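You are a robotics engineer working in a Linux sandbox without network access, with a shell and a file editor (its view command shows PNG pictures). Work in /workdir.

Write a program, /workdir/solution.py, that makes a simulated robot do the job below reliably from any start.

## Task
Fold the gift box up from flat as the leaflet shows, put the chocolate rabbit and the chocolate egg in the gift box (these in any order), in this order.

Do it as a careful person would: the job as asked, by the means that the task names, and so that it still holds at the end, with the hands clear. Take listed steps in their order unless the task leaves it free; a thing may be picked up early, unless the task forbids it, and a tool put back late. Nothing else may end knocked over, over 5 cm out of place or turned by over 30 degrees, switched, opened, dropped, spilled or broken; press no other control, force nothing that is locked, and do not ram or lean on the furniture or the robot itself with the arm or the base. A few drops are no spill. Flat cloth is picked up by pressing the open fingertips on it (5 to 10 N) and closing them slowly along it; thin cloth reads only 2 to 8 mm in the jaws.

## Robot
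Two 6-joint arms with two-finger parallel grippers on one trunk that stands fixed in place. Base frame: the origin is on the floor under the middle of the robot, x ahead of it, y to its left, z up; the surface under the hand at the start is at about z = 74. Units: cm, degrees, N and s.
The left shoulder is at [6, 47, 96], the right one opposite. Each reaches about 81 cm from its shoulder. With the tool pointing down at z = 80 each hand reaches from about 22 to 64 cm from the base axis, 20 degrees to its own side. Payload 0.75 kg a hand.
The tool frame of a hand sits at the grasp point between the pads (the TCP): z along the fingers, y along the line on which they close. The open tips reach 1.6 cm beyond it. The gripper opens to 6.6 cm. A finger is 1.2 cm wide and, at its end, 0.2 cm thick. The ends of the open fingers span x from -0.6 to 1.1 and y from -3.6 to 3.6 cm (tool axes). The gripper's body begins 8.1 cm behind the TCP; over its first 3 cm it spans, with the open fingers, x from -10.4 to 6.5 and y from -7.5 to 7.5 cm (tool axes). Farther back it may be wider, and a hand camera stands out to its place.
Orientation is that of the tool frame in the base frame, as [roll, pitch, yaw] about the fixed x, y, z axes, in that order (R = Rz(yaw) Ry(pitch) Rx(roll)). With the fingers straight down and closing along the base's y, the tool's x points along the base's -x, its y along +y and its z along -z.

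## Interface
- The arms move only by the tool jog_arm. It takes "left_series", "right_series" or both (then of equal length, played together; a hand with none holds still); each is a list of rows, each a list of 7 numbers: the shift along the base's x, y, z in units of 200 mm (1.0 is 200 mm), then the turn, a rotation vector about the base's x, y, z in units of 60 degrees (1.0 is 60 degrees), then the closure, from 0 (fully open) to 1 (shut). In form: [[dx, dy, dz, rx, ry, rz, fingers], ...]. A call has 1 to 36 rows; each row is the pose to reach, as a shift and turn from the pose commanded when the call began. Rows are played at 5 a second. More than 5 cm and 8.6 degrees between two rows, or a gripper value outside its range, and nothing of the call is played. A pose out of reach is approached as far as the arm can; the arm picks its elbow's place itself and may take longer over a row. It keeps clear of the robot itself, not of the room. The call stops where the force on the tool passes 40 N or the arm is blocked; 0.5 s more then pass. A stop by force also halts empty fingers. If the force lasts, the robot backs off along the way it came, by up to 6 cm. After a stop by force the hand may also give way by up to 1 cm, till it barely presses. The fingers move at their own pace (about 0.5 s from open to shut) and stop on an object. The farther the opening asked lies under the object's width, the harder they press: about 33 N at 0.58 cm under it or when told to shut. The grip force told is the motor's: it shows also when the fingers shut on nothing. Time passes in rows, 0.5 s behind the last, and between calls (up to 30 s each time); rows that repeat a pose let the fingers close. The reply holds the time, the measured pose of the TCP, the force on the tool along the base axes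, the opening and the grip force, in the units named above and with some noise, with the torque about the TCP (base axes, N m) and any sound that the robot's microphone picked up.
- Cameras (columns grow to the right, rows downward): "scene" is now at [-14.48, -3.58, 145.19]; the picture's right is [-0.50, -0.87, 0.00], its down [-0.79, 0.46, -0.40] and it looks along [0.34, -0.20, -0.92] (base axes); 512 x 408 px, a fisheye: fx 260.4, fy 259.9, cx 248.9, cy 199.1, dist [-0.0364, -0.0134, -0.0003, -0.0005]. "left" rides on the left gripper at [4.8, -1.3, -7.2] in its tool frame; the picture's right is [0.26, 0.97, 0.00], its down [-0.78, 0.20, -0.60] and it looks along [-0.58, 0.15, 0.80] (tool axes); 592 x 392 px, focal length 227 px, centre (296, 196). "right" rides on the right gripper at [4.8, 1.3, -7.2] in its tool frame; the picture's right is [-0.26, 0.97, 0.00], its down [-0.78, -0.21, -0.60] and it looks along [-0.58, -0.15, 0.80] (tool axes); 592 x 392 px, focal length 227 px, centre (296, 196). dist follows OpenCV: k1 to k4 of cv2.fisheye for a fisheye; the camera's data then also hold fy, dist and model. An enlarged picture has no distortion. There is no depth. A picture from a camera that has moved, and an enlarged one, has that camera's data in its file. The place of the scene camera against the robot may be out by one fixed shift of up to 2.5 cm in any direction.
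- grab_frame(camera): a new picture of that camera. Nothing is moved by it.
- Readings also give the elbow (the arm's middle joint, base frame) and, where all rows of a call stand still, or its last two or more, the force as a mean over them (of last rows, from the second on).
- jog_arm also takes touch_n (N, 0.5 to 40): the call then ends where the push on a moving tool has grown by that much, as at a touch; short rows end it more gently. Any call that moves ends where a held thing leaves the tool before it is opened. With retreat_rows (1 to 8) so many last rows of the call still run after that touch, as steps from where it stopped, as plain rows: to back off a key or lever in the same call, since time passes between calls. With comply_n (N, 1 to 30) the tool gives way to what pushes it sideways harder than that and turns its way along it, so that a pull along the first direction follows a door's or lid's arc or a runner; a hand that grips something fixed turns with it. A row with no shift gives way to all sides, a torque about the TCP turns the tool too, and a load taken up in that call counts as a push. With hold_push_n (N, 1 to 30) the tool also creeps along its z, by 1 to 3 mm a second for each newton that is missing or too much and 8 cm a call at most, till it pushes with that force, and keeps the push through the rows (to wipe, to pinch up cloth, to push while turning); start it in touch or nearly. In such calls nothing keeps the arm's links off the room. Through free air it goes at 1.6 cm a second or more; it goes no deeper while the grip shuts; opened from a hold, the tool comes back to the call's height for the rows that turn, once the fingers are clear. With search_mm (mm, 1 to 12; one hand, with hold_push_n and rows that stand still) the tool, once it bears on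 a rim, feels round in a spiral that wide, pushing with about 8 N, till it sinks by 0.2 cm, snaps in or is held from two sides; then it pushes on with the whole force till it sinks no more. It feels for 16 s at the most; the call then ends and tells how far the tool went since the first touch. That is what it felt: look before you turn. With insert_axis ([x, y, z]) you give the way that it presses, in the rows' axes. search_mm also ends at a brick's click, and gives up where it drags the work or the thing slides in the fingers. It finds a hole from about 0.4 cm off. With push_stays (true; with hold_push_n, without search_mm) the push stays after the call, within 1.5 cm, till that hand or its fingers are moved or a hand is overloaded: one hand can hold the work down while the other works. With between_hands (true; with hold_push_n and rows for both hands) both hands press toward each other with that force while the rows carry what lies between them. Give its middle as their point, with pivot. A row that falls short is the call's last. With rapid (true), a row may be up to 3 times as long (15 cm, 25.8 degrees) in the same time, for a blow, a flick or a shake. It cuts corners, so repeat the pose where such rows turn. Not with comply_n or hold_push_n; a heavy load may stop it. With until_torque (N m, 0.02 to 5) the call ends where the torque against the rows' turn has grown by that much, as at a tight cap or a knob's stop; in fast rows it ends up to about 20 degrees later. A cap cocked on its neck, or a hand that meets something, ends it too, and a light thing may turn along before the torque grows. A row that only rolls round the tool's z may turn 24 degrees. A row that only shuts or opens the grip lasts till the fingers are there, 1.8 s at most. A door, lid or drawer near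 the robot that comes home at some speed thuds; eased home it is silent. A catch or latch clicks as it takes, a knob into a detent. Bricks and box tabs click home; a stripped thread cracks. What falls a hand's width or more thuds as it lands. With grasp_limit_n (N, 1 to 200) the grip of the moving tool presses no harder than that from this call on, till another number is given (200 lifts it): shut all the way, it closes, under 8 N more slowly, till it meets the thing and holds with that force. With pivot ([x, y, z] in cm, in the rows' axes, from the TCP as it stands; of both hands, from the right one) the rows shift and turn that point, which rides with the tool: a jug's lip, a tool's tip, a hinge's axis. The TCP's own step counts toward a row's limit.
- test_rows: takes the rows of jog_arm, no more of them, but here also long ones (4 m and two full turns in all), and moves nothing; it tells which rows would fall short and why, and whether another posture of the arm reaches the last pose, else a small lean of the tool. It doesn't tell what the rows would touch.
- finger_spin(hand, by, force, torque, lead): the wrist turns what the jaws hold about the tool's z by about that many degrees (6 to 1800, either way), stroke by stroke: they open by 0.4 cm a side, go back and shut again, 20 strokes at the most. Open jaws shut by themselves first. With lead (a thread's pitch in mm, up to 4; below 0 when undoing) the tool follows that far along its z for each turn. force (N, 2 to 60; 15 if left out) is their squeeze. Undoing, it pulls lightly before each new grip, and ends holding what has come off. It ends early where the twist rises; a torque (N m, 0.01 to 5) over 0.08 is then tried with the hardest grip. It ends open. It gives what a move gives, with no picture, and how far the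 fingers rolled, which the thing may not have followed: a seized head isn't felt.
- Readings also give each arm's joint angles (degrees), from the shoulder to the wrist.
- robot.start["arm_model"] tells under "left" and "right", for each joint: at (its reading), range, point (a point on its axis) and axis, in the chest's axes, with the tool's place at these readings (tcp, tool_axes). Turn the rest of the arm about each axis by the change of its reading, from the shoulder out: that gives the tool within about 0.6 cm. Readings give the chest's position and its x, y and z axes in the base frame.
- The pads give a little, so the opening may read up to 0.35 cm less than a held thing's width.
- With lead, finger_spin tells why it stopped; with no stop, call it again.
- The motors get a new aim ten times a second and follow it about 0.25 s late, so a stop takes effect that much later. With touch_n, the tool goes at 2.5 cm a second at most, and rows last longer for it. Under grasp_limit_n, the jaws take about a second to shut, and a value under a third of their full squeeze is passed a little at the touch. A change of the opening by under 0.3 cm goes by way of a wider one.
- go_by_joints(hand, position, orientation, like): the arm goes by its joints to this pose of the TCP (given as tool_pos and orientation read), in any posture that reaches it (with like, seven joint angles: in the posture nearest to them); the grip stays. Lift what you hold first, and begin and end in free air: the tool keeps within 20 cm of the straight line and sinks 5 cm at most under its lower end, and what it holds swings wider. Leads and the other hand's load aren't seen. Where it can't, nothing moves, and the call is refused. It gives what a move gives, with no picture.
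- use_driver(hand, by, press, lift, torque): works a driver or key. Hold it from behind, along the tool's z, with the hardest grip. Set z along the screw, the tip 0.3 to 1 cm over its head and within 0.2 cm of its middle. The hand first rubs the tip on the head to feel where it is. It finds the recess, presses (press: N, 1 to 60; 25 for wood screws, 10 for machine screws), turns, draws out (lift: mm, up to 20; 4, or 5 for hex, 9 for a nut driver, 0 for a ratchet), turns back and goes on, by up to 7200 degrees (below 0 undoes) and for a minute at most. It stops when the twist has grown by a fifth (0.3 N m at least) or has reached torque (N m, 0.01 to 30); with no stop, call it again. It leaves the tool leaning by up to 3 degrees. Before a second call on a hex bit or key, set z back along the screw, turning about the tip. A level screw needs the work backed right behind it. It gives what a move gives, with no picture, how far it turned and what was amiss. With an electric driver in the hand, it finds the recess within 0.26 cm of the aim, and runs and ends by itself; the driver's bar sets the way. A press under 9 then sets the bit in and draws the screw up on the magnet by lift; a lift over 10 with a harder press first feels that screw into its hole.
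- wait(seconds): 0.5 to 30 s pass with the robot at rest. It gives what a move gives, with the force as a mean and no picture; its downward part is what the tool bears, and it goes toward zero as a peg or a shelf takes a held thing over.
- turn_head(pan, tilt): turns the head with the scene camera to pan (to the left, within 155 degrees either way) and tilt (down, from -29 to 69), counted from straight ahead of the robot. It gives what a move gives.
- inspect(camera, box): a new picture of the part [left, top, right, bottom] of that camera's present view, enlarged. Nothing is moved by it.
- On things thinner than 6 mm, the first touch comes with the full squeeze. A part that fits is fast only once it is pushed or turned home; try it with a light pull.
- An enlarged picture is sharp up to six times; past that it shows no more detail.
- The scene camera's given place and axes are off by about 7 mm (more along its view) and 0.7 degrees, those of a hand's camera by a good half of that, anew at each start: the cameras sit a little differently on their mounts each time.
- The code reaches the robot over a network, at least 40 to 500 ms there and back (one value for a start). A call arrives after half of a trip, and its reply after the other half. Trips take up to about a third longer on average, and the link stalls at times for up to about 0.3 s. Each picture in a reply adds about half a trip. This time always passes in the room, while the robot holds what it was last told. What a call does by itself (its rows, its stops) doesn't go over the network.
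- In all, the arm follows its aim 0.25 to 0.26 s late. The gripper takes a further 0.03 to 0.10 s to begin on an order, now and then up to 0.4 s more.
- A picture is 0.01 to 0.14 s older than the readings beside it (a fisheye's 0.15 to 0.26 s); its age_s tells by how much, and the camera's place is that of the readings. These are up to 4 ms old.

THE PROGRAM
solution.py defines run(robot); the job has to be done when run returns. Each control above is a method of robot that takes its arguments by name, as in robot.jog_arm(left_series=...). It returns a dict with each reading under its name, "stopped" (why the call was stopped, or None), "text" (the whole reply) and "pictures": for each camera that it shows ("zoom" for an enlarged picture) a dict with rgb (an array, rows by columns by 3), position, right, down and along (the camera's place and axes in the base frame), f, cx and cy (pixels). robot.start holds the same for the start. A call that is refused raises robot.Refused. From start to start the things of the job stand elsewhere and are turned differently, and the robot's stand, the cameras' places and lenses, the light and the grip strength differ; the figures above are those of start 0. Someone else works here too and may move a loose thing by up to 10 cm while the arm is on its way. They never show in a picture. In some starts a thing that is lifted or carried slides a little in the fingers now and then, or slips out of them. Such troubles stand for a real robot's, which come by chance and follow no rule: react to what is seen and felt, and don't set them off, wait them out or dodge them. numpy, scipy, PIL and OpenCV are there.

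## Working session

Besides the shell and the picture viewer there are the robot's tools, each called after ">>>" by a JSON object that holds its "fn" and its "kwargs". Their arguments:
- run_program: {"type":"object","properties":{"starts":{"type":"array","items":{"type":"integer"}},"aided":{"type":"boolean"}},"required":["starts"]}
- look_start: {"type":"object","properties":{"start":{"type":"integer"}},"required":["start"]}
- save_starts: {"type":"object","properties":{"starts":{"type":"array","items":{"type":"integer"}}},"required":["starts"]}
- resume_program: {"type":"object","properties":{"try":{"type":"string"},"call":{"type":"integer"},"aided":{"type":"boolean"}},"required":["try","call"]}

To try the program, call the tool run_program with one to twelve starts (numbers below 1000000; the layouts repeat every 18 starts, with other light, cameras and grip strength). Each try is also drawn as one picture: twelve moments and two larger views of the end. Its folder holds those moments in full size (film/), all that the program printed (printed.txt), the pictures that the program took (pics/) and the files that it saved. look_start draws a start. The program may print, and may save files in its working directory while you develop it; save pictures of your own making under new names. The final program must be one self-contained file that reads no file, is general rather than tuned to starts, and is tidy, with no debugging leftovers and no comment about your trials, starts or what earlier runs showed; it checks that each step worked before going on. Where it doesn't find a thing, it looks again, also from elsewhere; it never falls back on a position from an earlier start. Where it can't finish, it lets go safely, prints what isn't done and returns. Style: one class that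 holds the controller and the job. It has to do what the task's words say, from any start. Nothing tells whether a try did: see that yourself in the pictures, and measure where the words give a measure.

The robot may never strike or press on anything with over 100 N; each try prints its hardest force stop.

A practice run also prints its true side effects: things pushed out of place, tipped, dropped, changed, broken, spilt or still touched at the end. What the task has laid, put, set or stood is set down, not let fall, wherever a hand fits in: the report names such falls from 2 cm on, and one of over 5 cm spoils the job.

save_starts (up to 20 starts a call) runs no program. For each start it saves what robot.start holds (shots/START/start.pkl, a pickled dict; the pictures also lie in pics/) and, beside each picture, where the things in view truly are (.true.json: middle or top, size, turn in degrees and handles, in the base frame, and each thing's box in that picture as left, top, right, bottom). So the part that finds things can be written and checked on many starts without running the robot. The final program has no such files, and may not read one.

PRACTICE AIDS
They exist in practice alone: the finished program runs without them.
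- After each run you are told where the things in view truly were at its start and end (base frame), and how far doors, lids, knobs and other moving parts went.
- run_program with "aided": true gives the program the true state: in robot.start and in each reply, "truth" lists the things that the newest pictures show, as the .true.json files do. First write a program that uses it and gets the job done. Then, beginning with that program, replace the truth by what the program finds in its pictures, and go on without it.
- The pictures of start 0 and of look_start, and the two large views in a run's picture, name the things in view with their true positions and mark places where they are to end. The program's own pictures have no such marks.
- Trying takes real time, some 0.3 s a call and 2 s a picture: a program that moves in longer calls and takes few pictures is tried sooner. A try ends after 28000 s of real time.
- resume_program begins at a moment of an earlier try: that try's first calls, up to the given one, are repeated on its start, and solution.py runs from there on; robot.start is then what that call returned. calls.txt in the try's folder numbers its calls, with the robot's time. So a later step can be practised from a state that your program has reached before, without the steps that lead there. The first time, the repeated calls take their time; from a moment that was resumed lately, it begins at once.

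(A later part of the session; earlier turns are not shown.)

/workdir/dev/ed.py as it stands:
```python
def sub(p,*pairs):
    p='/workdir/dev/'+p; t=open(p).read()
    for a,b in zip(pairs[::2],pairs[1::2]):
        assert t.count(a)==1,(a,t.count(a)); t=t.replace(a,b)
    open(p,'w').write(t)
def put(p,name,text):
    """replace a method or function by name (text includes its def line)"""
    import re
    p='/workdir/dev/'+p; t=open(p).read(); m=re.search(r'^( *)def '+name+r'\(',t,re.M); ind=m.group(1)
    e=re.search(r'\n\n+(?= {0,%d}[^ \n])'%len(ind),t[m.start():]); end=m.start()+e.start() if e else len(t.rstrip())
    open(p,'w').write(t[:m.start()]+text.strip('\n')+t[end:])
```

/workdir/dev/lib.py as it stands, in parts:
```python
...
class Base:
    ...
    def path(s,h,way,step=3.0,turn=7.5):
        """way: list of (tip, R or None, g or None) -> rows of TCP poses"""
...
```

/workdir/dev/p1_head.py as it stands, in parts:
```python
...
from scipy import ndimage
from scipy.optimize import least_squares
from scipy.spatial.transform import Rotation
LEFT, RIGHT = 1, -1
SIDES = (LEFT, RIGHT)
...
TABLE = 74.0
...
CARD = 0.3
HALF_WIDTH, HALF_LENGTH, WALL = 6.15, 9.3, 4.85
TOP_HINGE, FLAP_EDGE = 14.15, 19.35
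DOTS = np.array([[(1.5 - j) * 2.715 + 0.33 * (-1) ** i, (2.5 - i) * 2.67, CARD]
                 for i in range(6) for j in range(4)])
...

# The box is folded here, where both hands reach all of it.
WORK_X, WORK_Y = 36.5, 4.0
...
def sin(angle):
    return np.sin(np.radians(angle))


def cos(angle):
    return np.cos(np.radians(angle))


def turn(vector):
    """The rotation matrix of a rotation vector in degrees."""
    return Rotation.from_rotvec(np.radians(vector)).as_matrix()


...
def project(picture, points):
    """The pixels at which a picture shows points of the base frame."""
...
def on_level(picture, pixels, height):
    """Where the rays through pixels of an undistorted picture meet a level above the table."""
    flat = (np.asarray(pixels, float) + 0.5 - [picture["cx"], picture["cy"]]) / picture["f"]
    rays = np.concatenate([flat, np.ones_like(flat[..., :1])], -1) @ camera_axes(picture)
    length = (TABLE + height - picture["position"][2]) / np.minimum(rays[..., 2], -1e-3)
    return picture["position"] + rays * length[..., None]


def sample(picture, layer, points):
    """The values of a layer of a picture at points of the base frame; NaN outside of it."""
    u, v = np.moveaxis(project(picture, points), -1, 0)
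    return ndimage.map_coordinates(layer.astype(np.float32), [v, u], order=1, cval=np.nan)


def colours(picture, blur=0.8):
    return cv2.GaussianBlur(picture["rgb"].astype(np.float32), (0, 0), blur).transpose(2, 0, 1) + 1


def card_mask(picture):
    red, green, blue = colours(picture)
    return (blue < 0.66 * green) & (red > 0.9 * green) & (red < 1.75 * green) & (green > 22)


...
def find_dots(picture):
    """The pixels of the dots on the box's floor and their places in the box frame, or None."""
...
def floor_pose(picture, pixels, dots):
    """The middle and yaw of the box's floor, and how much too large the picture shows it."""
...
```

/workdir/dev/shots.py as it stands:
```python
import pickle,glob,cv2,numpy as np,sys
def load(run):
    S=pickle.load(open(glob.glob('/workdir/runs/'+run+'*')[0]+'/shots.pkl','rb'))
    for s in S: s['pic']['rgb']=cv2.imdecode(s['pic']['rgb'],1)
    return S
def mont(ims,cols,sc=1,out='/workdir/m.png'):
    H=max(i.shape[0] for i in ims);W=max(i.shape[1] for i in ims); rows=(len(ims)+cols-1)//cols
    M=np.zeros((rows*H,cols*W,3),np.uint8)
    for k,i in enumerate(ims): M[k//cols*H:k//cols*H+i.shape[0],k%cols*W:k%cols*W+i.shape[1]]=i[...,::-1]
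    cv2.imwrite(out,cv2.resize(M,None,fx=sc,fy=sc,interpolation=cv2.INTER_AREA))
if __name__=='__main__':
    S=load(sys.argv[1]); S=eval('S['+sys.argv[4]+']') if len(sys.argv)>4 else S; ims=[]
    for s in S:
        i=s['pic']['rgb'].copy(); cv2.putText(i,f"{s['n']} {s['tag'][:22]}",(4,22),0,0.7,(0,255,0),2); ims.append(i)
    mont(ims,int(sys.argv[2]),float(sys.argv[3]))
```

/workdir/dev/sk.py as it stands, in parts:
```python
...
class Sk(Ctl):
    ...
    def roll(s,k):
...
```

View /workdir/m.png

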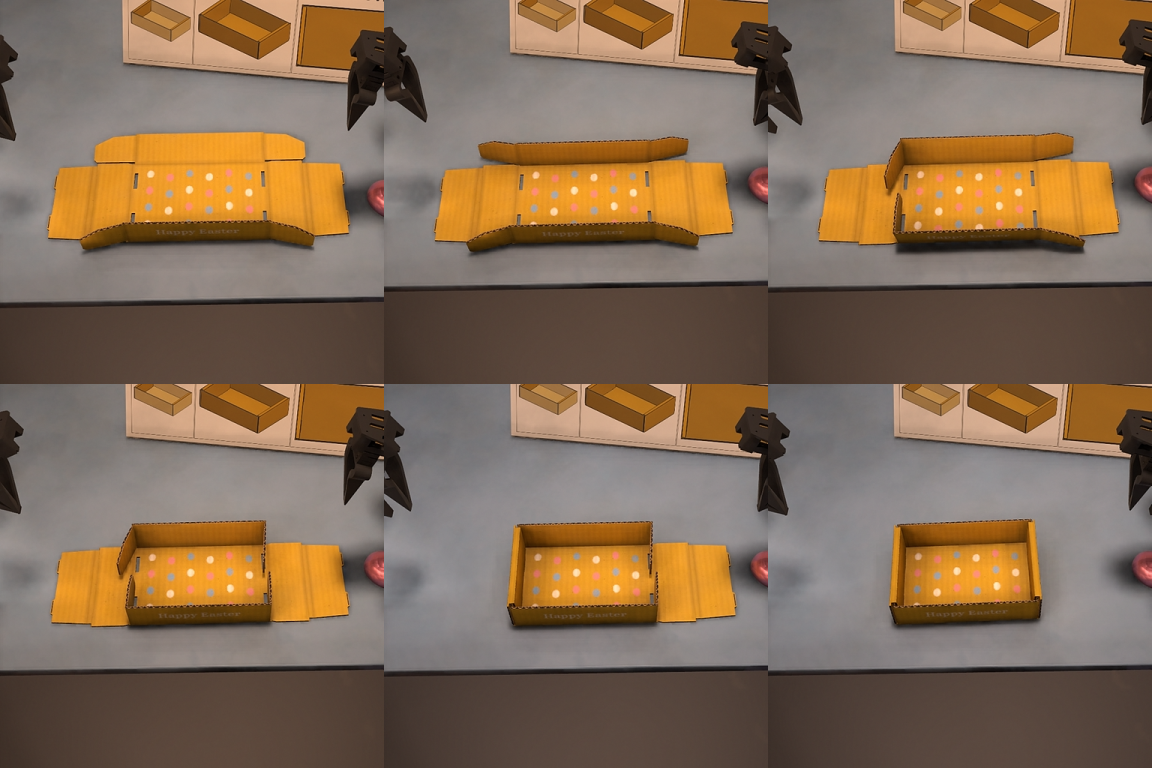

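```bash
cd /workdir; python3 - <<'E'
import sys; sys.path.insert(0,'dev')
from shots import *
S=load('068_start17')
print([(s['n'],s['tag'][10:],s['kind']) for s in S if 'choc' in s['tag']])
T=[s for s in S if 'choc' in s['tag']]
print(T[-1]['truth']['chocolate rabbit']); print(T[-1]['truth']['chocolate egg'])
R=[s['pic']['rgb'] for s in T if 'rabbit' in s['tag']]; E=[s['pic']['rgb'] for s in T if 'egg' in s['tag']]
mont(R[:6]+E[:3],3,0.7)
E
```

```text
[(29, 'rabbit', 'zoom'), (31, 'rabbit', 'left'), (33, 'rabbit', 'left'), (35, 'rabbit', 'left'), (37, 'rabbit', 'left'), (39, 'rabbit', 'left'), (41, 'rabbit', 'left'), (43, 'rabbit', 'left'), (45, 'rabbit', 'left'), (47, 'rabbit', 'left'), (49, 'rabbit', 'left'), (51, 'rabbit', 'left'), (53, 'rabbit', 'left'), (56, 'egg', 'zoom'), (58, 'egg', 'right'), (60, 'egg', 'right'), (62, 'egg', 'right'), (64, 'egg', 'right'), (66, 'egg', 'right'), (68, 'egg', 'right'), (70, 'egg', 'right'), (72, 'egg', 'right')]
{'name': 'chocolate rabbit', 'centre': [39.2, 32.3, 77.9], 'size': [5.0, 6.3, 7.8], 'yaw': 11.0, 'tilt': 0, 'foot_top_z': [74.0, 81.8]}
{'name': 'chocolate egg', 'centre': [33.7, -41.1, 75.5], 'size': [6.8, 4.8, 3.0], 'yaw': 172.0, 'tilt': 0, 'foot_top_z': [74.0, 77.0]}
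```

View /workdir/m.png

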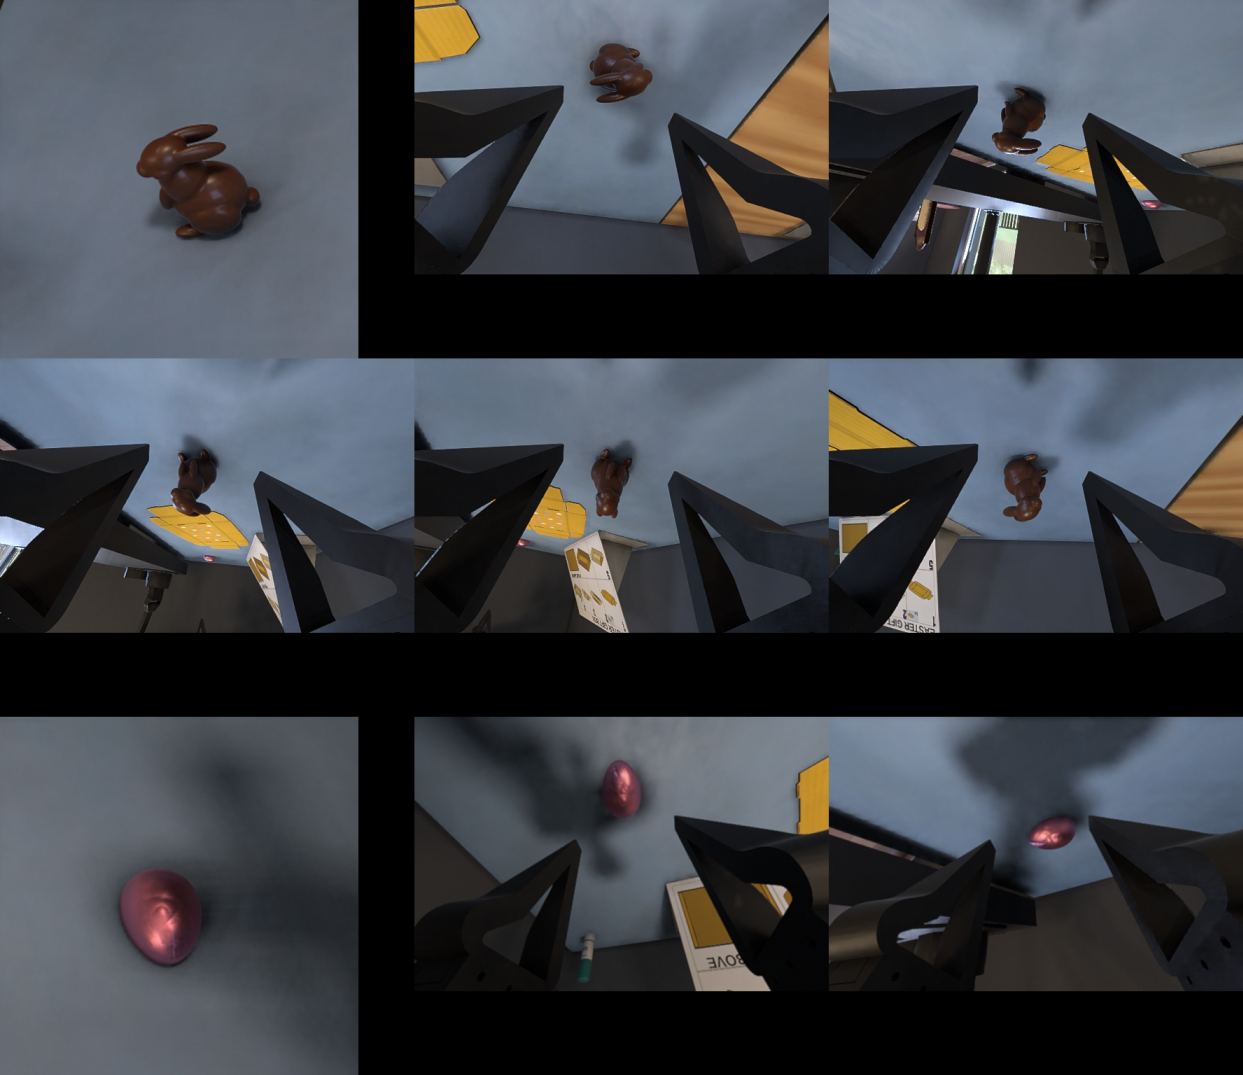

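```bash
cd /workdir; ls shots | wc -l; ls shots/0 shots/0/pics 2>/dev/null | head -20; python3 - <<'E'
import glob,json,cv2,numpy as np,sys
sys.path.insert(0,'dev')
from shots import mont
ims=[];ims2=[]
for st in range(18):
    T={}
    best={}
    for f in glob.glob(f'shots/{st}/**/*.true.json',recursive=True)+glob.glob(f'pics/*start{st}_*.true.json'):
        d=json.load(open(f)); L=d if isinstance(d,list) else d.get('things',d)
        for t in L:
            T[t['name']]=t
    print(st,*[(T[n]['centre'][:2],T[n]['size'],T[n]['yaw']) for n in('chocolate rabbit','chocolate egg') if n in T])
E
```

```text
54
shots/0:
pics
start.pkl

shots/0/pics:
000_left.json
000_left.png
000_left.true.json
000_right.json
000_right.png
000_right.true.json
000_scene.json
000_scene.png
000_scene.true.json
0 ([58.6, 19.6], [5.0, 6.3, 7.8], 77.0) ([34.7, -43.0], [6.8, 4.8, 3.0], 110.0)
1 ([37.4, 25.4], [5.0, 6.3, 7.8], 37.0) ([33.3, -31.7], [6.8, 4.8, 3.0], 71.0)
2 ([46.3, 24.8], [5.0, 6.3, 7.8], -32.0) ([31.7, -37.2], [6.8, 4.8, 3.0], -152.0)
3 ([54.0, 38.2], [5.0, 6.3, 7.8], -67.0) ([36.2, -21.5], [6.8, 4.8, 3.0], -137.0)
4 ([29.6, 19.2], [5.0, 6.3, 7.8], 104.0) ([32.8, -35.3], [6.8, 4.8, 3.0], -23.0)
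5 ([46.2, 23.3], [5.0, 6.3, 7.8], 114.0) ([31.0, -27.6], [6.8, 4.8, 3.0], 93.0)
6 ([53.3, 25.8], [5.0, 6.3, 7.8], 38.0) ([43.3, -30.4], [6.8, 4.8, 3.0], -151.0)
7 ([35.1, 25.2], [5.0, 6.3, 7.8], 94.0) ([36.0, -30.3], [6.8, 4.8, 3.0], -23.0)
8 ([59.9, 17.3], [5.0, 6.3, 7.8], -30.0) ([49.3, -38.0], [6.8, 4.8, 3.0], -99.0)
9 ([39.0, 18.4], [5.0, 6.3, 7.8], 144.0) ([59.6, -42.6], [6.8, 4.8, 3.0], -170.0)
10 ([43.1, 25.9], [5.0, 6.3, 7.8], 82.0) ([37.1, -33.2], [6.8, 4.8, 3.0], 15.0)
11 ([30.2, 28.7], [5.0, 6.3, 7.8], -92.0) ([33.7, -31.8], [6.8, 4.8, 3.0], -149.0)
12 ([37.8, 23.1], [5.0, 6.3, 7.8], -14.0) ([22.0, -33.0], [6.8, 4.8, 3.0], -137.0)
13 ([45.8, 30.7], [5.0, 6.3, 7.8], -167.0) ([47.4, -25.8], [6.8, 4.8, 3.0], 107.0)
14 ([27.4, 16.7], [5.0, 6.3, 7.8], 79.0) ([37.5, -36.8], [6.8, 4.8, 3.0], -167.0)
15 ([32.7, 19.0], [5.0, 6.3, 7.8], 143.0) ([31.1, -34.5], [6.8, 4.8, 3.0], 109.0)
16 ([38.9, 23.1], [5.0, 6.3, 7.8], -56.0) ([47.8, -29.1], [6.8, 4.8, 3.0], 99.0)
17 ([39.2, 32.3], [5.0, 6.3, 7.8], 11.0) ([33.7, -41.1], [6.8, 4.8, 3.0], 172.0)
```

```bash
cd /workdir; cat > dev/rab.py <<'E'
import sys; sys.path.insert(0,'/workdir/dev')
from shots import *
exec(open('/workdir/dev/p1_head.py').read())
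S=[s for s in load('068_start17') if 'rabbit' in s['tag']]
c=np.array([39.2,32.3,74]); R=turn(Z*11)
def mask(p):
    r,g,b=colours(p,0.6); return (r>1.25*g)&(r>1.25*b)&(b>0.45*g)&(r>g+3)
V=[]
for s in S:
    p=s['pic']; m=mask(p); u,v=project(p,c+4*Z).astype(int)
    lab,_=ndimage.label(ndimage.binary_closing(m,iterations=1)); w=lab[max(v-25,0):v+25,max(u-25,0):u+25]
    m=ndimage.binary_fill_holes(lab==np.bincount(w[w>0]).argmax()); V.append((p,m))
# spheres x (mirrored if >0), y, z, r
P=np.array([[0,-.6,2.4,2.1],[1,-.7,1.7,1.5],[0,.7,3.4,1.7],[0,1.5,5.7,1.4],[0,2.5,5.4,.7],[.7,.4,7,.55],[.9,-.7,7.3,.5],[0,-2.7,1.2,.6],[1.6,1.2,.45,.45],[.6,1.8,1.,.55]],float)
def render(p,P,shape):
    Q=np.vstack([P,P[P[:,0]>0]*[-1,1,1,1]]); W=c+Q[:,:3]@R.T; px=project(p,W); d=(W-p['position'])@np.array(p['along'])
    im=np.zeros(shape,np.uint8)
    for (u,v),r in zip(px,Q[:,3]*p['f']/d): cv2.circle(im,(int(u*16),int(v*16)),int(max(r-.4,.1)*16),1,-1,8,4)
    return im
def cost(P,show=None):
    tot=0
    for p,m in V:
        im=render(p,P,m.shape); a=np.array(ndimage.center_of_mass(m))-np.argwhere(im).mean(0) if False else None
        M=cv2.moments(im,True); N=cv2.moments(m.astype(np.uint8),True)
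        du,dv=N['m10']/N['m00']-M['m10']/M['m00'],N['m01']/N['m00']-M['m01']/M['m00']
        im2=np.roll(im,(round(dv),round(du)),(0,1)); sc=np.linalg.norm(p['position']-c)/p['f']
        wgt=4 if m.shape[0]==512 else 1
        tot+=wgt*((im2!=m).sum()/N['m00']+0.05*(du*du+dv*dv)*sc*sc)
        if show is not None:
            u,v=int(N['m10']/N['m00']),int(N['m01']/N['m00']); h=int(6/sc); o=p['rgb'].copy(); o[cv2.morphologyEx(im2,cv2.MORPH_GRADIENT,np.ones((2,2)))>0]=(0,255,0)
            show.append(cv2.resize(np.pad(o,((h,h),(h,h),(0,0)))[v:v+2*h,u:u+2*h],(220,220)))
    return tot
if __name__=='__main__':
    rng=np.random.default_rng(0); best=cost(P); print(best)
    for it in range(9000):
        Q=P.copy(); i=rng.integers(len(P)); Q[i]+=rng.normal(0,.12,4)*[P[i,0]>0,1,1,.6]*(rng.random(4)<.6)
        if Q[i,2]-Q[i,3]<-.4 or Q[i,3]<.35 or (P[i,0]>0 and Q[i,0]<.1): continue
        v=cost(Q)
        if v<best: best,P=v,Q
    print(best); print(np.round(P,1).tolist()); L=[]; cost(P,L); mont(L,5,1)
E
python3 dev/rab.py
```

```text
7.678464763306649
6.03644766775191
[[0.0, -0.6, 2.2, 2.0], [0.6, 0.0, 1.6, 1.5], [0.0, 0.9, 3.2, 1.7], [0.0, 0.8, 6.4, 1.4], [0.0, 1.8, 6.2, 1.1], [1.2, 0.1, 6.8, 0.5], [1.1, -0.5, 6.3, 0.8], [0.0, -2.5, 1.4, 0.5], [1.5, 1.5, 0.7, 0.5], [0.4, 0.8, 1.0, 0.6]]
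```

View /workdir/m.png

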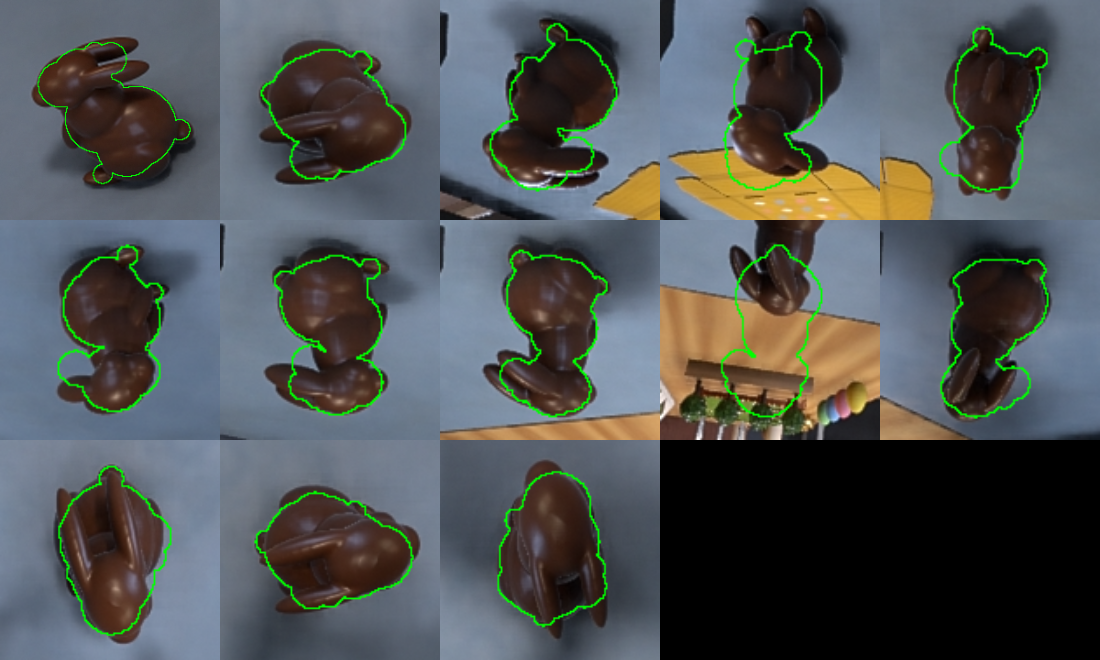

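```bash
cd /workdir; python3 - <<'E'
import glob,json,cv2,numpy as np,sys,pickle
exec(open('dev/p1_head.py').read())
np.set_printoptions(precision=2,suppress=True,linewidth=200)
D={}
for st in range(54):
    S=pickle.load(open(f'shots/{st}/start.pkl','rb'))
    for cam in('scene','left','right'):
        p=S['pictures'][cam]; d=json.load(open(f'shots/{st}/pics/000_{cam}.true.json')); L=d if isinstance(d,list) else d.get('things',d)
        C=np.log(colours(p,0.6)); 
        for t in L:
            n=t['name']
            if n not in('chocolate rabbit','chocolate egg','gift box front wall'): continue
            c=np.array(t['centre']); 
            if 'rabbit' in n: c[2]=76.6
            ring=np.array([[c[0]+7*cos(a),c[1]+7*sin(a),74] for a in range(0,360,15)])
            pts=c+np.random.default_rng(0).uniform(-.6,.6,(30,3))
            v=np.array([sample(p,l,pts) for l in C]); m=np.array([sample(p,l,ring) for l in C])
            if np.isnan(v).any() or np.isnan(m).mean()>.3: continue
            m=m[:,~np.isnan(m[0])]; m=m[:,np.argsort(m[0]-m[2])[:max(4,m.shape[1]//3)]]; m=np.median(m,1); v=np.median(v,1)
            if v[0]-v[1]-(m[0]-m[1])<0.25: continue
            D.setdefault((n[-6:],cam=='scene'),[]).append([v[0]-v[1],v[2]-v[1],m[0]-m[1],m[2]-m[1],v[0]-v[1]-m[0]+m[1],v[2]-v[1]-m[2]+m[1],v[0]-m[0]])
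print('r/g b/g | mat r/g b/g | rel r/g, rel b/g, rel red')
for k,v in D.items():
    v=np.array(v); print(k,len(v)); print(np.percentile(v,[2,10,50,90,98],axis=0))
E
```

```text
r/g b/g | mat r/g b/g | rel r/g, rel b/g, rel red
('rabbit', True) 42
[[ 0.16 -0.5  -0.15 -0.02  0.3  -0.48 -0.78]
 [ 0.24 -0.29 -0.14  0.05  0.36 -0.38 -0.73]
 [ 0.39 -0.13 -0.1   0.11  0.5  -0.26 -0.47]
 [ 0.55 -0.03 -0.04  0.17  0.6  -0.15 -0.05]
 [ 0.68  0.03  0.04  0.19  0.67 -0.12  0.05]]
('te egg', True) 45
[[ 0.13  0.02 -0.22  0.06  0.26 -0.1  -0.22]
 [ 0.21  0.05 -0.17  0.09  0.34 -0.08 -0.12]
 [ 0.35  0.13 -0.12  0.14  0.49  0.    0.24]
 [ 0.55  0.21 -0.09  0.21  0.67  0.04  0.74]
 [ 0.61  0.25 -0.06  0.23  0.74  0.07  0.88]]
('rabbit', False) 37
[[ 0.19 -0.56 -0.15  0.    0.27 -0.62 -1.66]
 [ 0.22 -0.45 -0.12  0.05  0.32 -0.51 -1.34]
 [ 0.48 -0.23 -0.09  0.09  0.55 -0.32 -0.71]
 [ 0.61 -0.08 -0.03  0.14  0.68 -0.21 -0.29]
 [ 0.62 -0.04 -0.01  0.16  0.7  -0.14 -0.16]]
('te egg', False) 35
[[ 0.19 -0.12 -0.14 -0.01  0.28 -0.17 -0.91]
 [ 0.24 -0.01 -0.12  0.02  0.32 -0.07 -0.24]
 [ 0.56  0.08 -0.07  0.08  0.63 -0.01  0.28]
 [ 0.69  0.2  -0.01  0.13  0.75  0.13  1.  ]
 [ 0.76  0.22  0.04  0.14  0.83  0.14  1.15]]
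('t wall', False) 27
[[ 0.19 -1.4  -0.15 -0.16  0.26 -1.38  0.05]
 [ 0.26 -1.32 -0.1  -0.03  0.3  -1.33  0.32]
 [ 0.31 -1.19 -0.04  0.06  0.36 -1.22  0.44]
 [ 0.34 -1.   -0.01  0.11  0.39 -1.07  0.68]
 [ 0.38 -0.58  0.04  0.21  0.43 -0.72  0.84]]
('t wall', True) 7
[[ 0.16 -1.16 -0.13  0.05  0.25 -1.22  0.23]
 [ 0.16 -1.01 -0.11  0.06  0.25 -1.14  0.29]
 [ 0.2  -0.83 -0.08  0.08  0.26 -0.94  0.35]
 [ 0.25 -0.78 -0.06  0.14  0.33 -0.87  0.37]
 [ 0.28 -0.76 -0.05  0.18  0.37 -0.87  0.39]]
```

```bash
cd /workdir; cat > dev/rab.py <<'E'
import sys; sys.path.insert(0,'/workdir/dev')
from shots import *
exec(open('/workdir/dev/p1_head.py').read())
S=[s for s in load('068_start17') if 'rabbit' in s['tag']]
c=np.array([39.2,32.3,74]); R=turn(Z*11)
def mask(p):
    r,g,b=np.log(colours(p,0.6)); bl=(b-r)>np.median(b-r); dr=r-g-np.median((r-g)[bl]); db=b-g-np.median((b-g)[bl]); return dr+.5*db>.1
V=[]
for i,s in enumerate(S):
    if i in(8,): continue
    p=s['pic']; m=mask(p); u,v=project(p,c+4*Z).astype(int)
    lab,_=ndimage.label(m); w=lab[max(v-25,0):v+25,max(u-25,0):u+25]
    m=ndimage.binary_fill_holes(lab==np.bincount(w[w>0]).argmax()); h=int(7*p['f']/np.linalg.norm(p['position']-c-4*Z)); v0,u0=max(v-h,0),max(u-h,0)
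    q=dict(p,cx=p['cx']-u0,cy=p['cy']-v0,rgb=p['rgb'][v0:v+h,u0:u+h]); m=m[v0:v+h,u0:u+h]; V.append((q,m,cv2.moments(m.astype(np.uint8),True)))
P=np.array([[0,-.6,2.3,2.0],[.8,-.4,1.7,1.5],[-.8,-.4,1.7,1.5],[0,.9,3.4,1.6],[0,1,6,1.4],[0,2.1,5.9,1],[.8,-.3,6.9,.6],[-.8,-.3,6.9,.6],[1,-1.4,7,.55],[-1,-1.4,7,.55],[0,-2.6,1.4,.55],[1.6,1.4,.5,.5],[-1.6,1.4,.5,.5],[0,1.3,1.2,.8]],float)
def render(p,Q,shape,du=0,dv=0):
    W=c+Q[:,:3]@R.T; px=project(p,W)+[du,dv]; d=(W-p['position'])@np.array(p['along'])
    im=np.zeros(shape,np.uint8)
    for (u,v),r in zip(px,Q[:,3]*p['f']/d): cv2.circle(im,(int(u*16),int(v*16)),int(max(r-.4,.1)*16),1,-1,8,4)
    return im
def cost(P,show=None):
    tot=0
    for p,m,N in V:
        im=render(p,P,m.shape); M=cv2.moments(im,True)
        du,dv=N['m10']/N['m00']-M['m10']/M['m00'],N['m01']/N['m00']-M['m01']/M['m00']
        im2=render(p,P,m.shape,du,dv); sc=np.linalg.norm(p['position']-c)/p['f']
        wgt=3 if p['f']>500 else 1
        tot+=wgt*((im2!=m).sum()/N['m00']+0.05*(du*du+dv*dv)*sc*sc)
        if show is not None:
            o=cv2.resize(p['rgb'],(200,200)); o[cv2.morphologyEx(cv2.resize(im2,(200,200)),cv2.MORPH_GRADIENT,np.ones((2,2)))>0]=(0,255,0); show.append(o)
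    return tot
if __name__=='__main__':
    rng=np.random.default_rng(0); best=cost(P); print(best)
    for it in range(30000):
        Q=P.copy(); i=rng.integers(len(P)); Q[i]+=rng.normal(0,.15,4)*[1,1,1,.6]*(rng.random(4)<.6)
        if Q[i,2]-Q[i,3]<-.1 or Q[i,3]<.45: continue
        v=cost(Q)
        if v<best: best,P=v,Q
    print(best); print(np.round(P,1).tolist()); print((P[:,:3]-P[:,3:]).min(0),(P[:,:3]+P[:,3:]).max(0)); L=[]; cost(P,L); mont(L,6,1)
E
python3 dev/rab.py
```

```text
4.167395875072414
2.2076265409468787
[[-0.1, -0.6, 2.2, 2.1], [0.7, -0.3, 1.6, 1.7], [-1.0, -0.5, 1.6, 1.7], [-0.1, 0.8, 3.3, 1.9], [-0.2, 1.2, 6.4, 1.4], [-0.5, 2.2, 6.3, 0.8], [0.9, -0.2, 6.9, 0.8], [-0.1, -0.9, 6.6, 0.7], [1.5, -1.2, 6.6, 0.6], [-0.0, -1.8, 6.5, 0.5], [-0.0, -2.6, 1.2, 0.6], [1.4, 1.5, 0.6, 0.7], [-1.5, 1.5, 0.6, 0.7], [-0.2, 0.6, 2.1, 1.5]]
[-2.65502656 -3.25387073 -0.09471428] [2.44289863 3.00365105 7.82097873]
```

View /workdir/m.png

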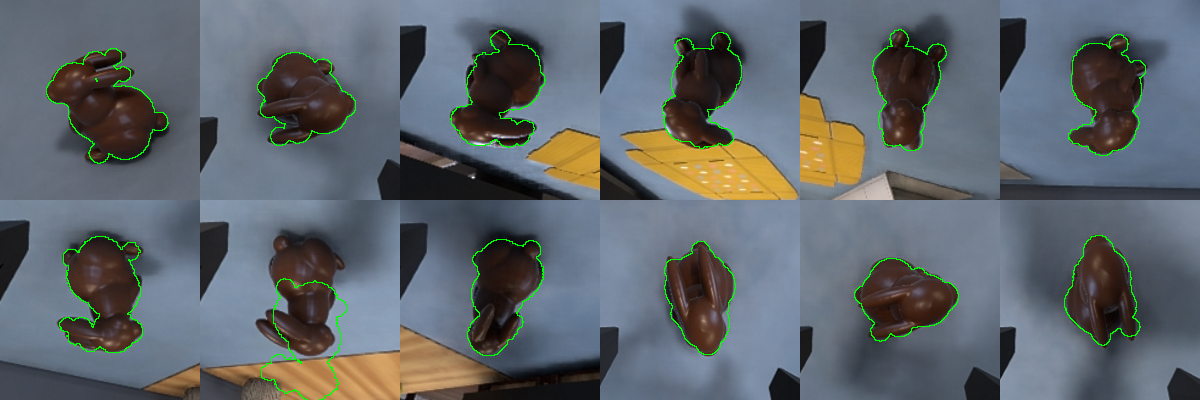

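```bash
cd /workdir/dev; cat > p2_see.py <<'E'


# ---------------------------------------------------------------- the folds

def panels(folds):
    """The corners of the blank's panels in the box frame, each with the number of its shade, from back to front.

    The folds are named ("wall", k), ("ear", k, side), ("end", k) and ("flap", k) in the hands' own coordinates.
    """
    def sheet(shade, k, origin, across, along, outline):
        return shade, (origin + np.array(outline) @ [across, along] + Z * CARD / 2) * [k, k, 1]

    def rectangle(shade, k, origin, across, along, length, half):
        return sheet(shade, k, origin, across, along, [(0, -half), (length, -half), (length, half), (0, half)])

    low, high = [rectangle(1, 1, -HALF_WIDTH * X, X, Y, 2 * HALF_WIDTH, HALF_LENGTH)], []
    for k in SIDES:
        end, flap = folds["end", k], folds["end", k] + folds["flap", k]
        up = Y * cos(end) + Z * sin(end)
        low.append(rectangle(1 if end < 25 else 4 + k, k, HALF_LENGTH * Y, up, X, WALL, 6.35))
        (low if flap < 25 else high).append(rectangle(
            1 if flap < 25 else 7 + k, k, HALF_LENGTH * Y + WALL * up, Y * cos(flap) + Z * sin(flap), X, 4.9, 5.95))
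    walls = {}
    for k in SIDES:
        angle, shade = folds["wall", k], 3 + k
        up, inward = X * cos(angle) + Z * sin(angle), Z * cos(angle) - X * sin(angle)
        walls[k] = [rectangle(shade, k, HALF_WIDTH * X, up, Y, WALL, 9)]
        for end in SIDES:
            ear = folds["ear", end, end * k]
            walls[k].append(sheet(shade, k, HALF_WIDTH * X + 9 * end * k * Y, up,
                                  Y * end * k * cos(ear) + inward * sin(ear), EAR))
    return low + walls[LEFT] + high + walls[RIGHT]


def measure_folds(picture, middle, yaw, folds):
    """The fold angles, starting from the given ones, at which the panels explain a scene picture best."""
    card, light = card_mask(picture), np.log(colours(picture)[1])
    card = cv2.morphologyEx(card.astype(np.uint8), cv2.MORPH_CLOSE, np.ones((3, 3))).ravel() > 0
    light, axes = light.ravel()[card], turn(Z * yaw)

    def misfit(trial):
        shades = np.zeros(picture["rgb"].shape[:2], np.uint8)
        for shade, corners in panels(trial):
            pixels = (16 * project(picture, middle + corners @ axes.T)).astype(np.int32)
            cv2.fillConvexPoly(shades, pixels, shade, shift=4)
        shades = shades.ravel()
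        inside = shades[card]
        counts, sums, squares = (np.bincount(inside, weights, 9)[1:] for weights in (None, light, light ** 2))
        spread = squares - sums ** 2 / np.maximum(counts, 1)
        return np.count_nonzero((shades > 0) != card) + 3 * spread.sum()

    for _ in range(2):
        for name in [name for name in folds if name[0] != "flap"]:
            if name[0] == "end":
                trials = [{name: a, ("flap", name[1]): b} for a in (0, 20, 40, 60, 75, 90) for b in range(0, 181, 20)]
            else:
                trials = [{name: a} for a in (range(0, 93, 2) if name[0] == "wall" else range(-15, 121, 15))]
            folds = min(({**folds, **trial} for trial in trials), key=misfit)
    return folds


# ---------------------------------------------------------------- the chocolates

def chocolate_blobs(picture):
    """The patches of a picture that are redder than the mat, by the name of the chocolate of their hue."""
    red, green, blue = np.log(colours(picture, 0.6))
    mat = blue - red > np.percentile(blue - red, 70)
    redder, bluer = (layer - green - np.median((layer - green)[mat]) for layer in (red, blue))
    labels, _ = ndimage.label(ndimage.binary_opening(redder + 0.5 * bluer > 0.14, iterations=2))
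    blobs = {name: [] for name in CHOCOLATES}
    for label in np.flatnonzero(np.bincount(labels.ravel())[1:] > 150) + 1:
        blob = ndimage.binary_fill_holes(labels == label)
        blobs["rabbit" if np.median(bluer[blob]) < -0.24 * np.median(redder[blob]) else "egg"].append(blob)
    return blobs


def placed_balls(thing):
    """The middles and radii of the balls that make up a chocolate where it rests, and the point to grip it by."""
    balls, rests = CHOCOLATES[thing.name]
    roll, grip = rests[thing.rest]
    points = np.vstack([balls[:, :3], grip]) @ turn(Y * roll).T @ turn(Z * (thing.yaw + 90 * bool(roll))).T
    points += np.r_[thing.place - points[-1, :2], TABLE - (points[:-1, 2] - balls[:, 3]).min()]
    return points[:-1], balls[:, 3], points[-1]


def find_chocolate(picture, name):
    """How a chocolate rests: its place, the yaw of the line to grip it along, and how well that fits; or None."""
    def fitted(blob):
        pixels = np.argwhere(blob)[:, ::-1]
        seen = on_level(picture, pixels, 2)[:, :2]
        if not 1 < np.sqrt(np.linalg.det(np.cov(seen.T))) < 9:
            return []
        corner = pixels.min(0) - np.ptp(pixels, axis=0).max() // 2
        window = np.zeros(2 * (np.ptp(pixels, axis=0).max() * 2 + 2,), np.uint8)
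        window[tuple((pixels - corner).T[::-1])] = 1

        def drawn(rest, x):
            middles, radii, _ = placed_balls(SimpleNamespace(name=name, rest=rest, place=x[:2], yaw=20 * x[2]))
            sizes = radii * picture["f"] / ((middles - picture["position"]) @ picture["along"]).clip(1)
            image = np.zeros_like(window)
            for centre, size in zip(16 * (project(picture, middles) - corner), 16 * sizes):
                cv2.circle(image, centre.astype(int).tolist(), int(size), 1, -1, shift=4)
            return image

        def misfit(x, rest):
            image = drawn(rest, x)
            return np.count_nonzero(image ^ window) / np.count_nonzero(image | window)

        starts = []
        for rest in range(len(CHOCOLATES[name][1])):
            for yaw in range(0, 360, 20):
                x = np.r_[seen.mean(0), yaw / 20]
                shown = np.argwhere(drawn(rest, x))[:, ::-1] + corner
                x[:2] += seen.mean(0) - on_level(picture, shown, 2)[:, :2].mean(0) if len(shown) else 0
                starts.append((misfit(x, rest), rest, x))
        fits = [(minimize(misfit, x, (rest,), "Nelder-Mead", options=dict(
            initial_simplex=x + 0.4 * np.eye(4, 3, -1), xatol=0.02, fatol=0.002)), rest)
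            for _, rest, x in sorted(starts, key=lambda start: start[0])[:4]]
        return [SimpleNamespace(name=name, rest=rest, place=fit.x[:2], yaw=20 * fit.x[2], misfit=fit.fun)
                for fit, rest in fits if fit.fun < 0.4]

    found = [thing for blob in chocolate_blobs(picture)[name] for thing in fitted(blob)]
    return min(found, key=lambda thing: thing.misfit, default=None)
E
python3 - <<'E'
from ed import *
sub('p1_head.py',"import least_squares","import least_squares, minimize",
"""DOTS = np.array""","""EAR = [(0.4, 0), (4.75, 0), (4.75, 3.3), (3.2, 5.3), (0.4, 5.3)]
DOTS = np.array""",
"""# The box is folded here""","""# The chocolates: balls (x, y, z, radius) that make up the shape, and the ways to rest (roll, point to grip).
CHOCOLATES = {
    "egg": (np.array([[0, -1.9, 1.5, 1.5], [0, 1.9, 1.5, 1.5], [0.65, -1.3, 1.5, 1.5], [-0.65, -1.3, 1.5, 1.5],
                      [0.9, -0.3, 1.5, 1.5], [-0.9, -0.3, 1.5, 1.5], [0.6, 0.9, 1.5, 1.5], [-0.6, 0.9, 1.5, 1.5]]),
            [(0, (0, -0.2, 1.3))]),
    "rabbit": (np.array([[0, -0.6, 2.2, 2.1], [0.85, -0.4, 1.6, 1.65], [-0.85, -0.4, 1.6, 1.65], [0, 0.8, 3.3, 1.9],
                         [0, 0.6, 2.1, 1.5], [-0.1, 1.2, 6.4, 1.4], [-0.4, 2.2, 6.3, 0.8], [1, -0.2, 6.9, 0.8],
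                         [0, -0.9, 6.6, 0.7], [1.6, -1.2, 6.6, 0.6], [0.1, -1.8, 6.5, 0.5], [0, -2.6, 1.2, 0.6],
                         [1.45, 1.5, 0.6, 0.65], [-1.45, 1.5, 0.6, 0.65]]),
               [(0, (0, -0.3, 1.8)), (93, (0, 0, 2.7)), (-102, (0, 0, 2.7))]),
}

# The box is folded here""")
E
cat > tf.py <<'E'
import sys,time; sys.path.insert(0,'/workdir/dev')
from shots import *
exec(open('/workdir/dev/p1_head.py').read()+open('/workdir/dev/p2_see.py').read())
FLAT={**{('wall',k):0 for k in SIDES},**{('ear',k,s):0 for k in SIDES for s in SIDES},**{(n,k):0 for k in SIDES for n in('end','flap')}}
def true_folds(T):
    m=1 if T['gift box']['yaw']<0 else -1; g=lambda n:T.get('gift box '+n,{}).get('now',np.nan)
    E={m:'left',-m:'right'}; W={m:'back',-m:'front'}; F={}
    for k in SIDES:
        F['wall',k]=g(W[k]+' wall'); F['end',k]=g(E[k]+' outer wall'); F['flap',k]=g(E[k]+' wall top')+g(E[k]+' inner wall')
        for s in SIDES: F['ear',k,s]=g(f'{E[k]} {W[k*s]} ear')
    return F
if __name__=='__main__':
  for run in sys.argv[1:]:
    ims=[]
    for s in load(run):
        p=s['pic']
        if s['kind']!='zoom' or s['n']<36 or p['f']>1000: continue
        d=find_dots(p)
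        if d is None: continue
        mid,yaw,_=floor_pose(p,*d); t=time.process_time(); F=measure_folds(p,mid,yaw,FLAT); T=true_folds(s['truth'])
        print(s['n'],s['tag'][:7],' '.join(f"{n[0][0]}{F[n]}/{T[n]:.0f}" for n in F),'%.1fs'%(time.process_time()-t))
        im=p['rgb'].copy()
        for _,c in panels(F): cv2.polylines(im,[(16*project(p,mid+c@turn(Z*yaw).T)).astype(np.int32)],True,(0,0,255),1,cv2.LINE_AA,4)
        ims.append(im[130:400])
    mont(ims[-9:],3,0.9)
E
python3 -c "
from shots import *
print([(s['n'],int(s['pic']['f'])) for s in load('071_start8')])"; python3 tf.py 071_start8
```

```text
[(5, 865), (6, 855), (7, 855), (8, 516), (10, 227), (12, 227), (14, 227), (17, 855), (19, 227), (21, 227), (23, 227), (26, 855), (27, 855), (37, 837), (47, 837), (55, 1610), (68, 845), (78, 852), (86, 1612), (99, 858), (107, 1612), (121, 859), (131, 837), (139, 1591), (153, 850), (160, 1591), (180, 844), (187, 1591), (207, 844), (214, 1610), (227, 844), (235, 1591), (259, 1610), (267, 1610), (310, 844), (318, 1615), (342, 1615), (348, 1612), (389, 846), (390, 843)]Traceback (most recent call last):
  File "<stdin>", line 2, in <module>
  File "/workdir/dev/ed.py", line 4, in sub
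    assert t.count(a)==1,(a,t.count(a)); t=t.replace(a,b)
           ^^^^^^^^^^^^^
AssertionError: ('DOTS = np.array', 2)
Traceback (most recent call last):
  File "/workdir/dev/tf.py", line 20, in <module>
    mid,yaw,_=floor_pose(p,*d); t=time.process_time(); F=measure_folds(p,mid,yaw,FLAT); T=true_folds(s['truth'])
                                                         ~~~~~~~~~~~~~^^^^^^^^^^^^^^^^
  File "<string>", line 313, in measure_folds
  File "<string>", line 298, in misfit
  File "<string>", line 286, in panels
NameError: name 'EAR' is not defined. Did you mean: 'ear'?
```

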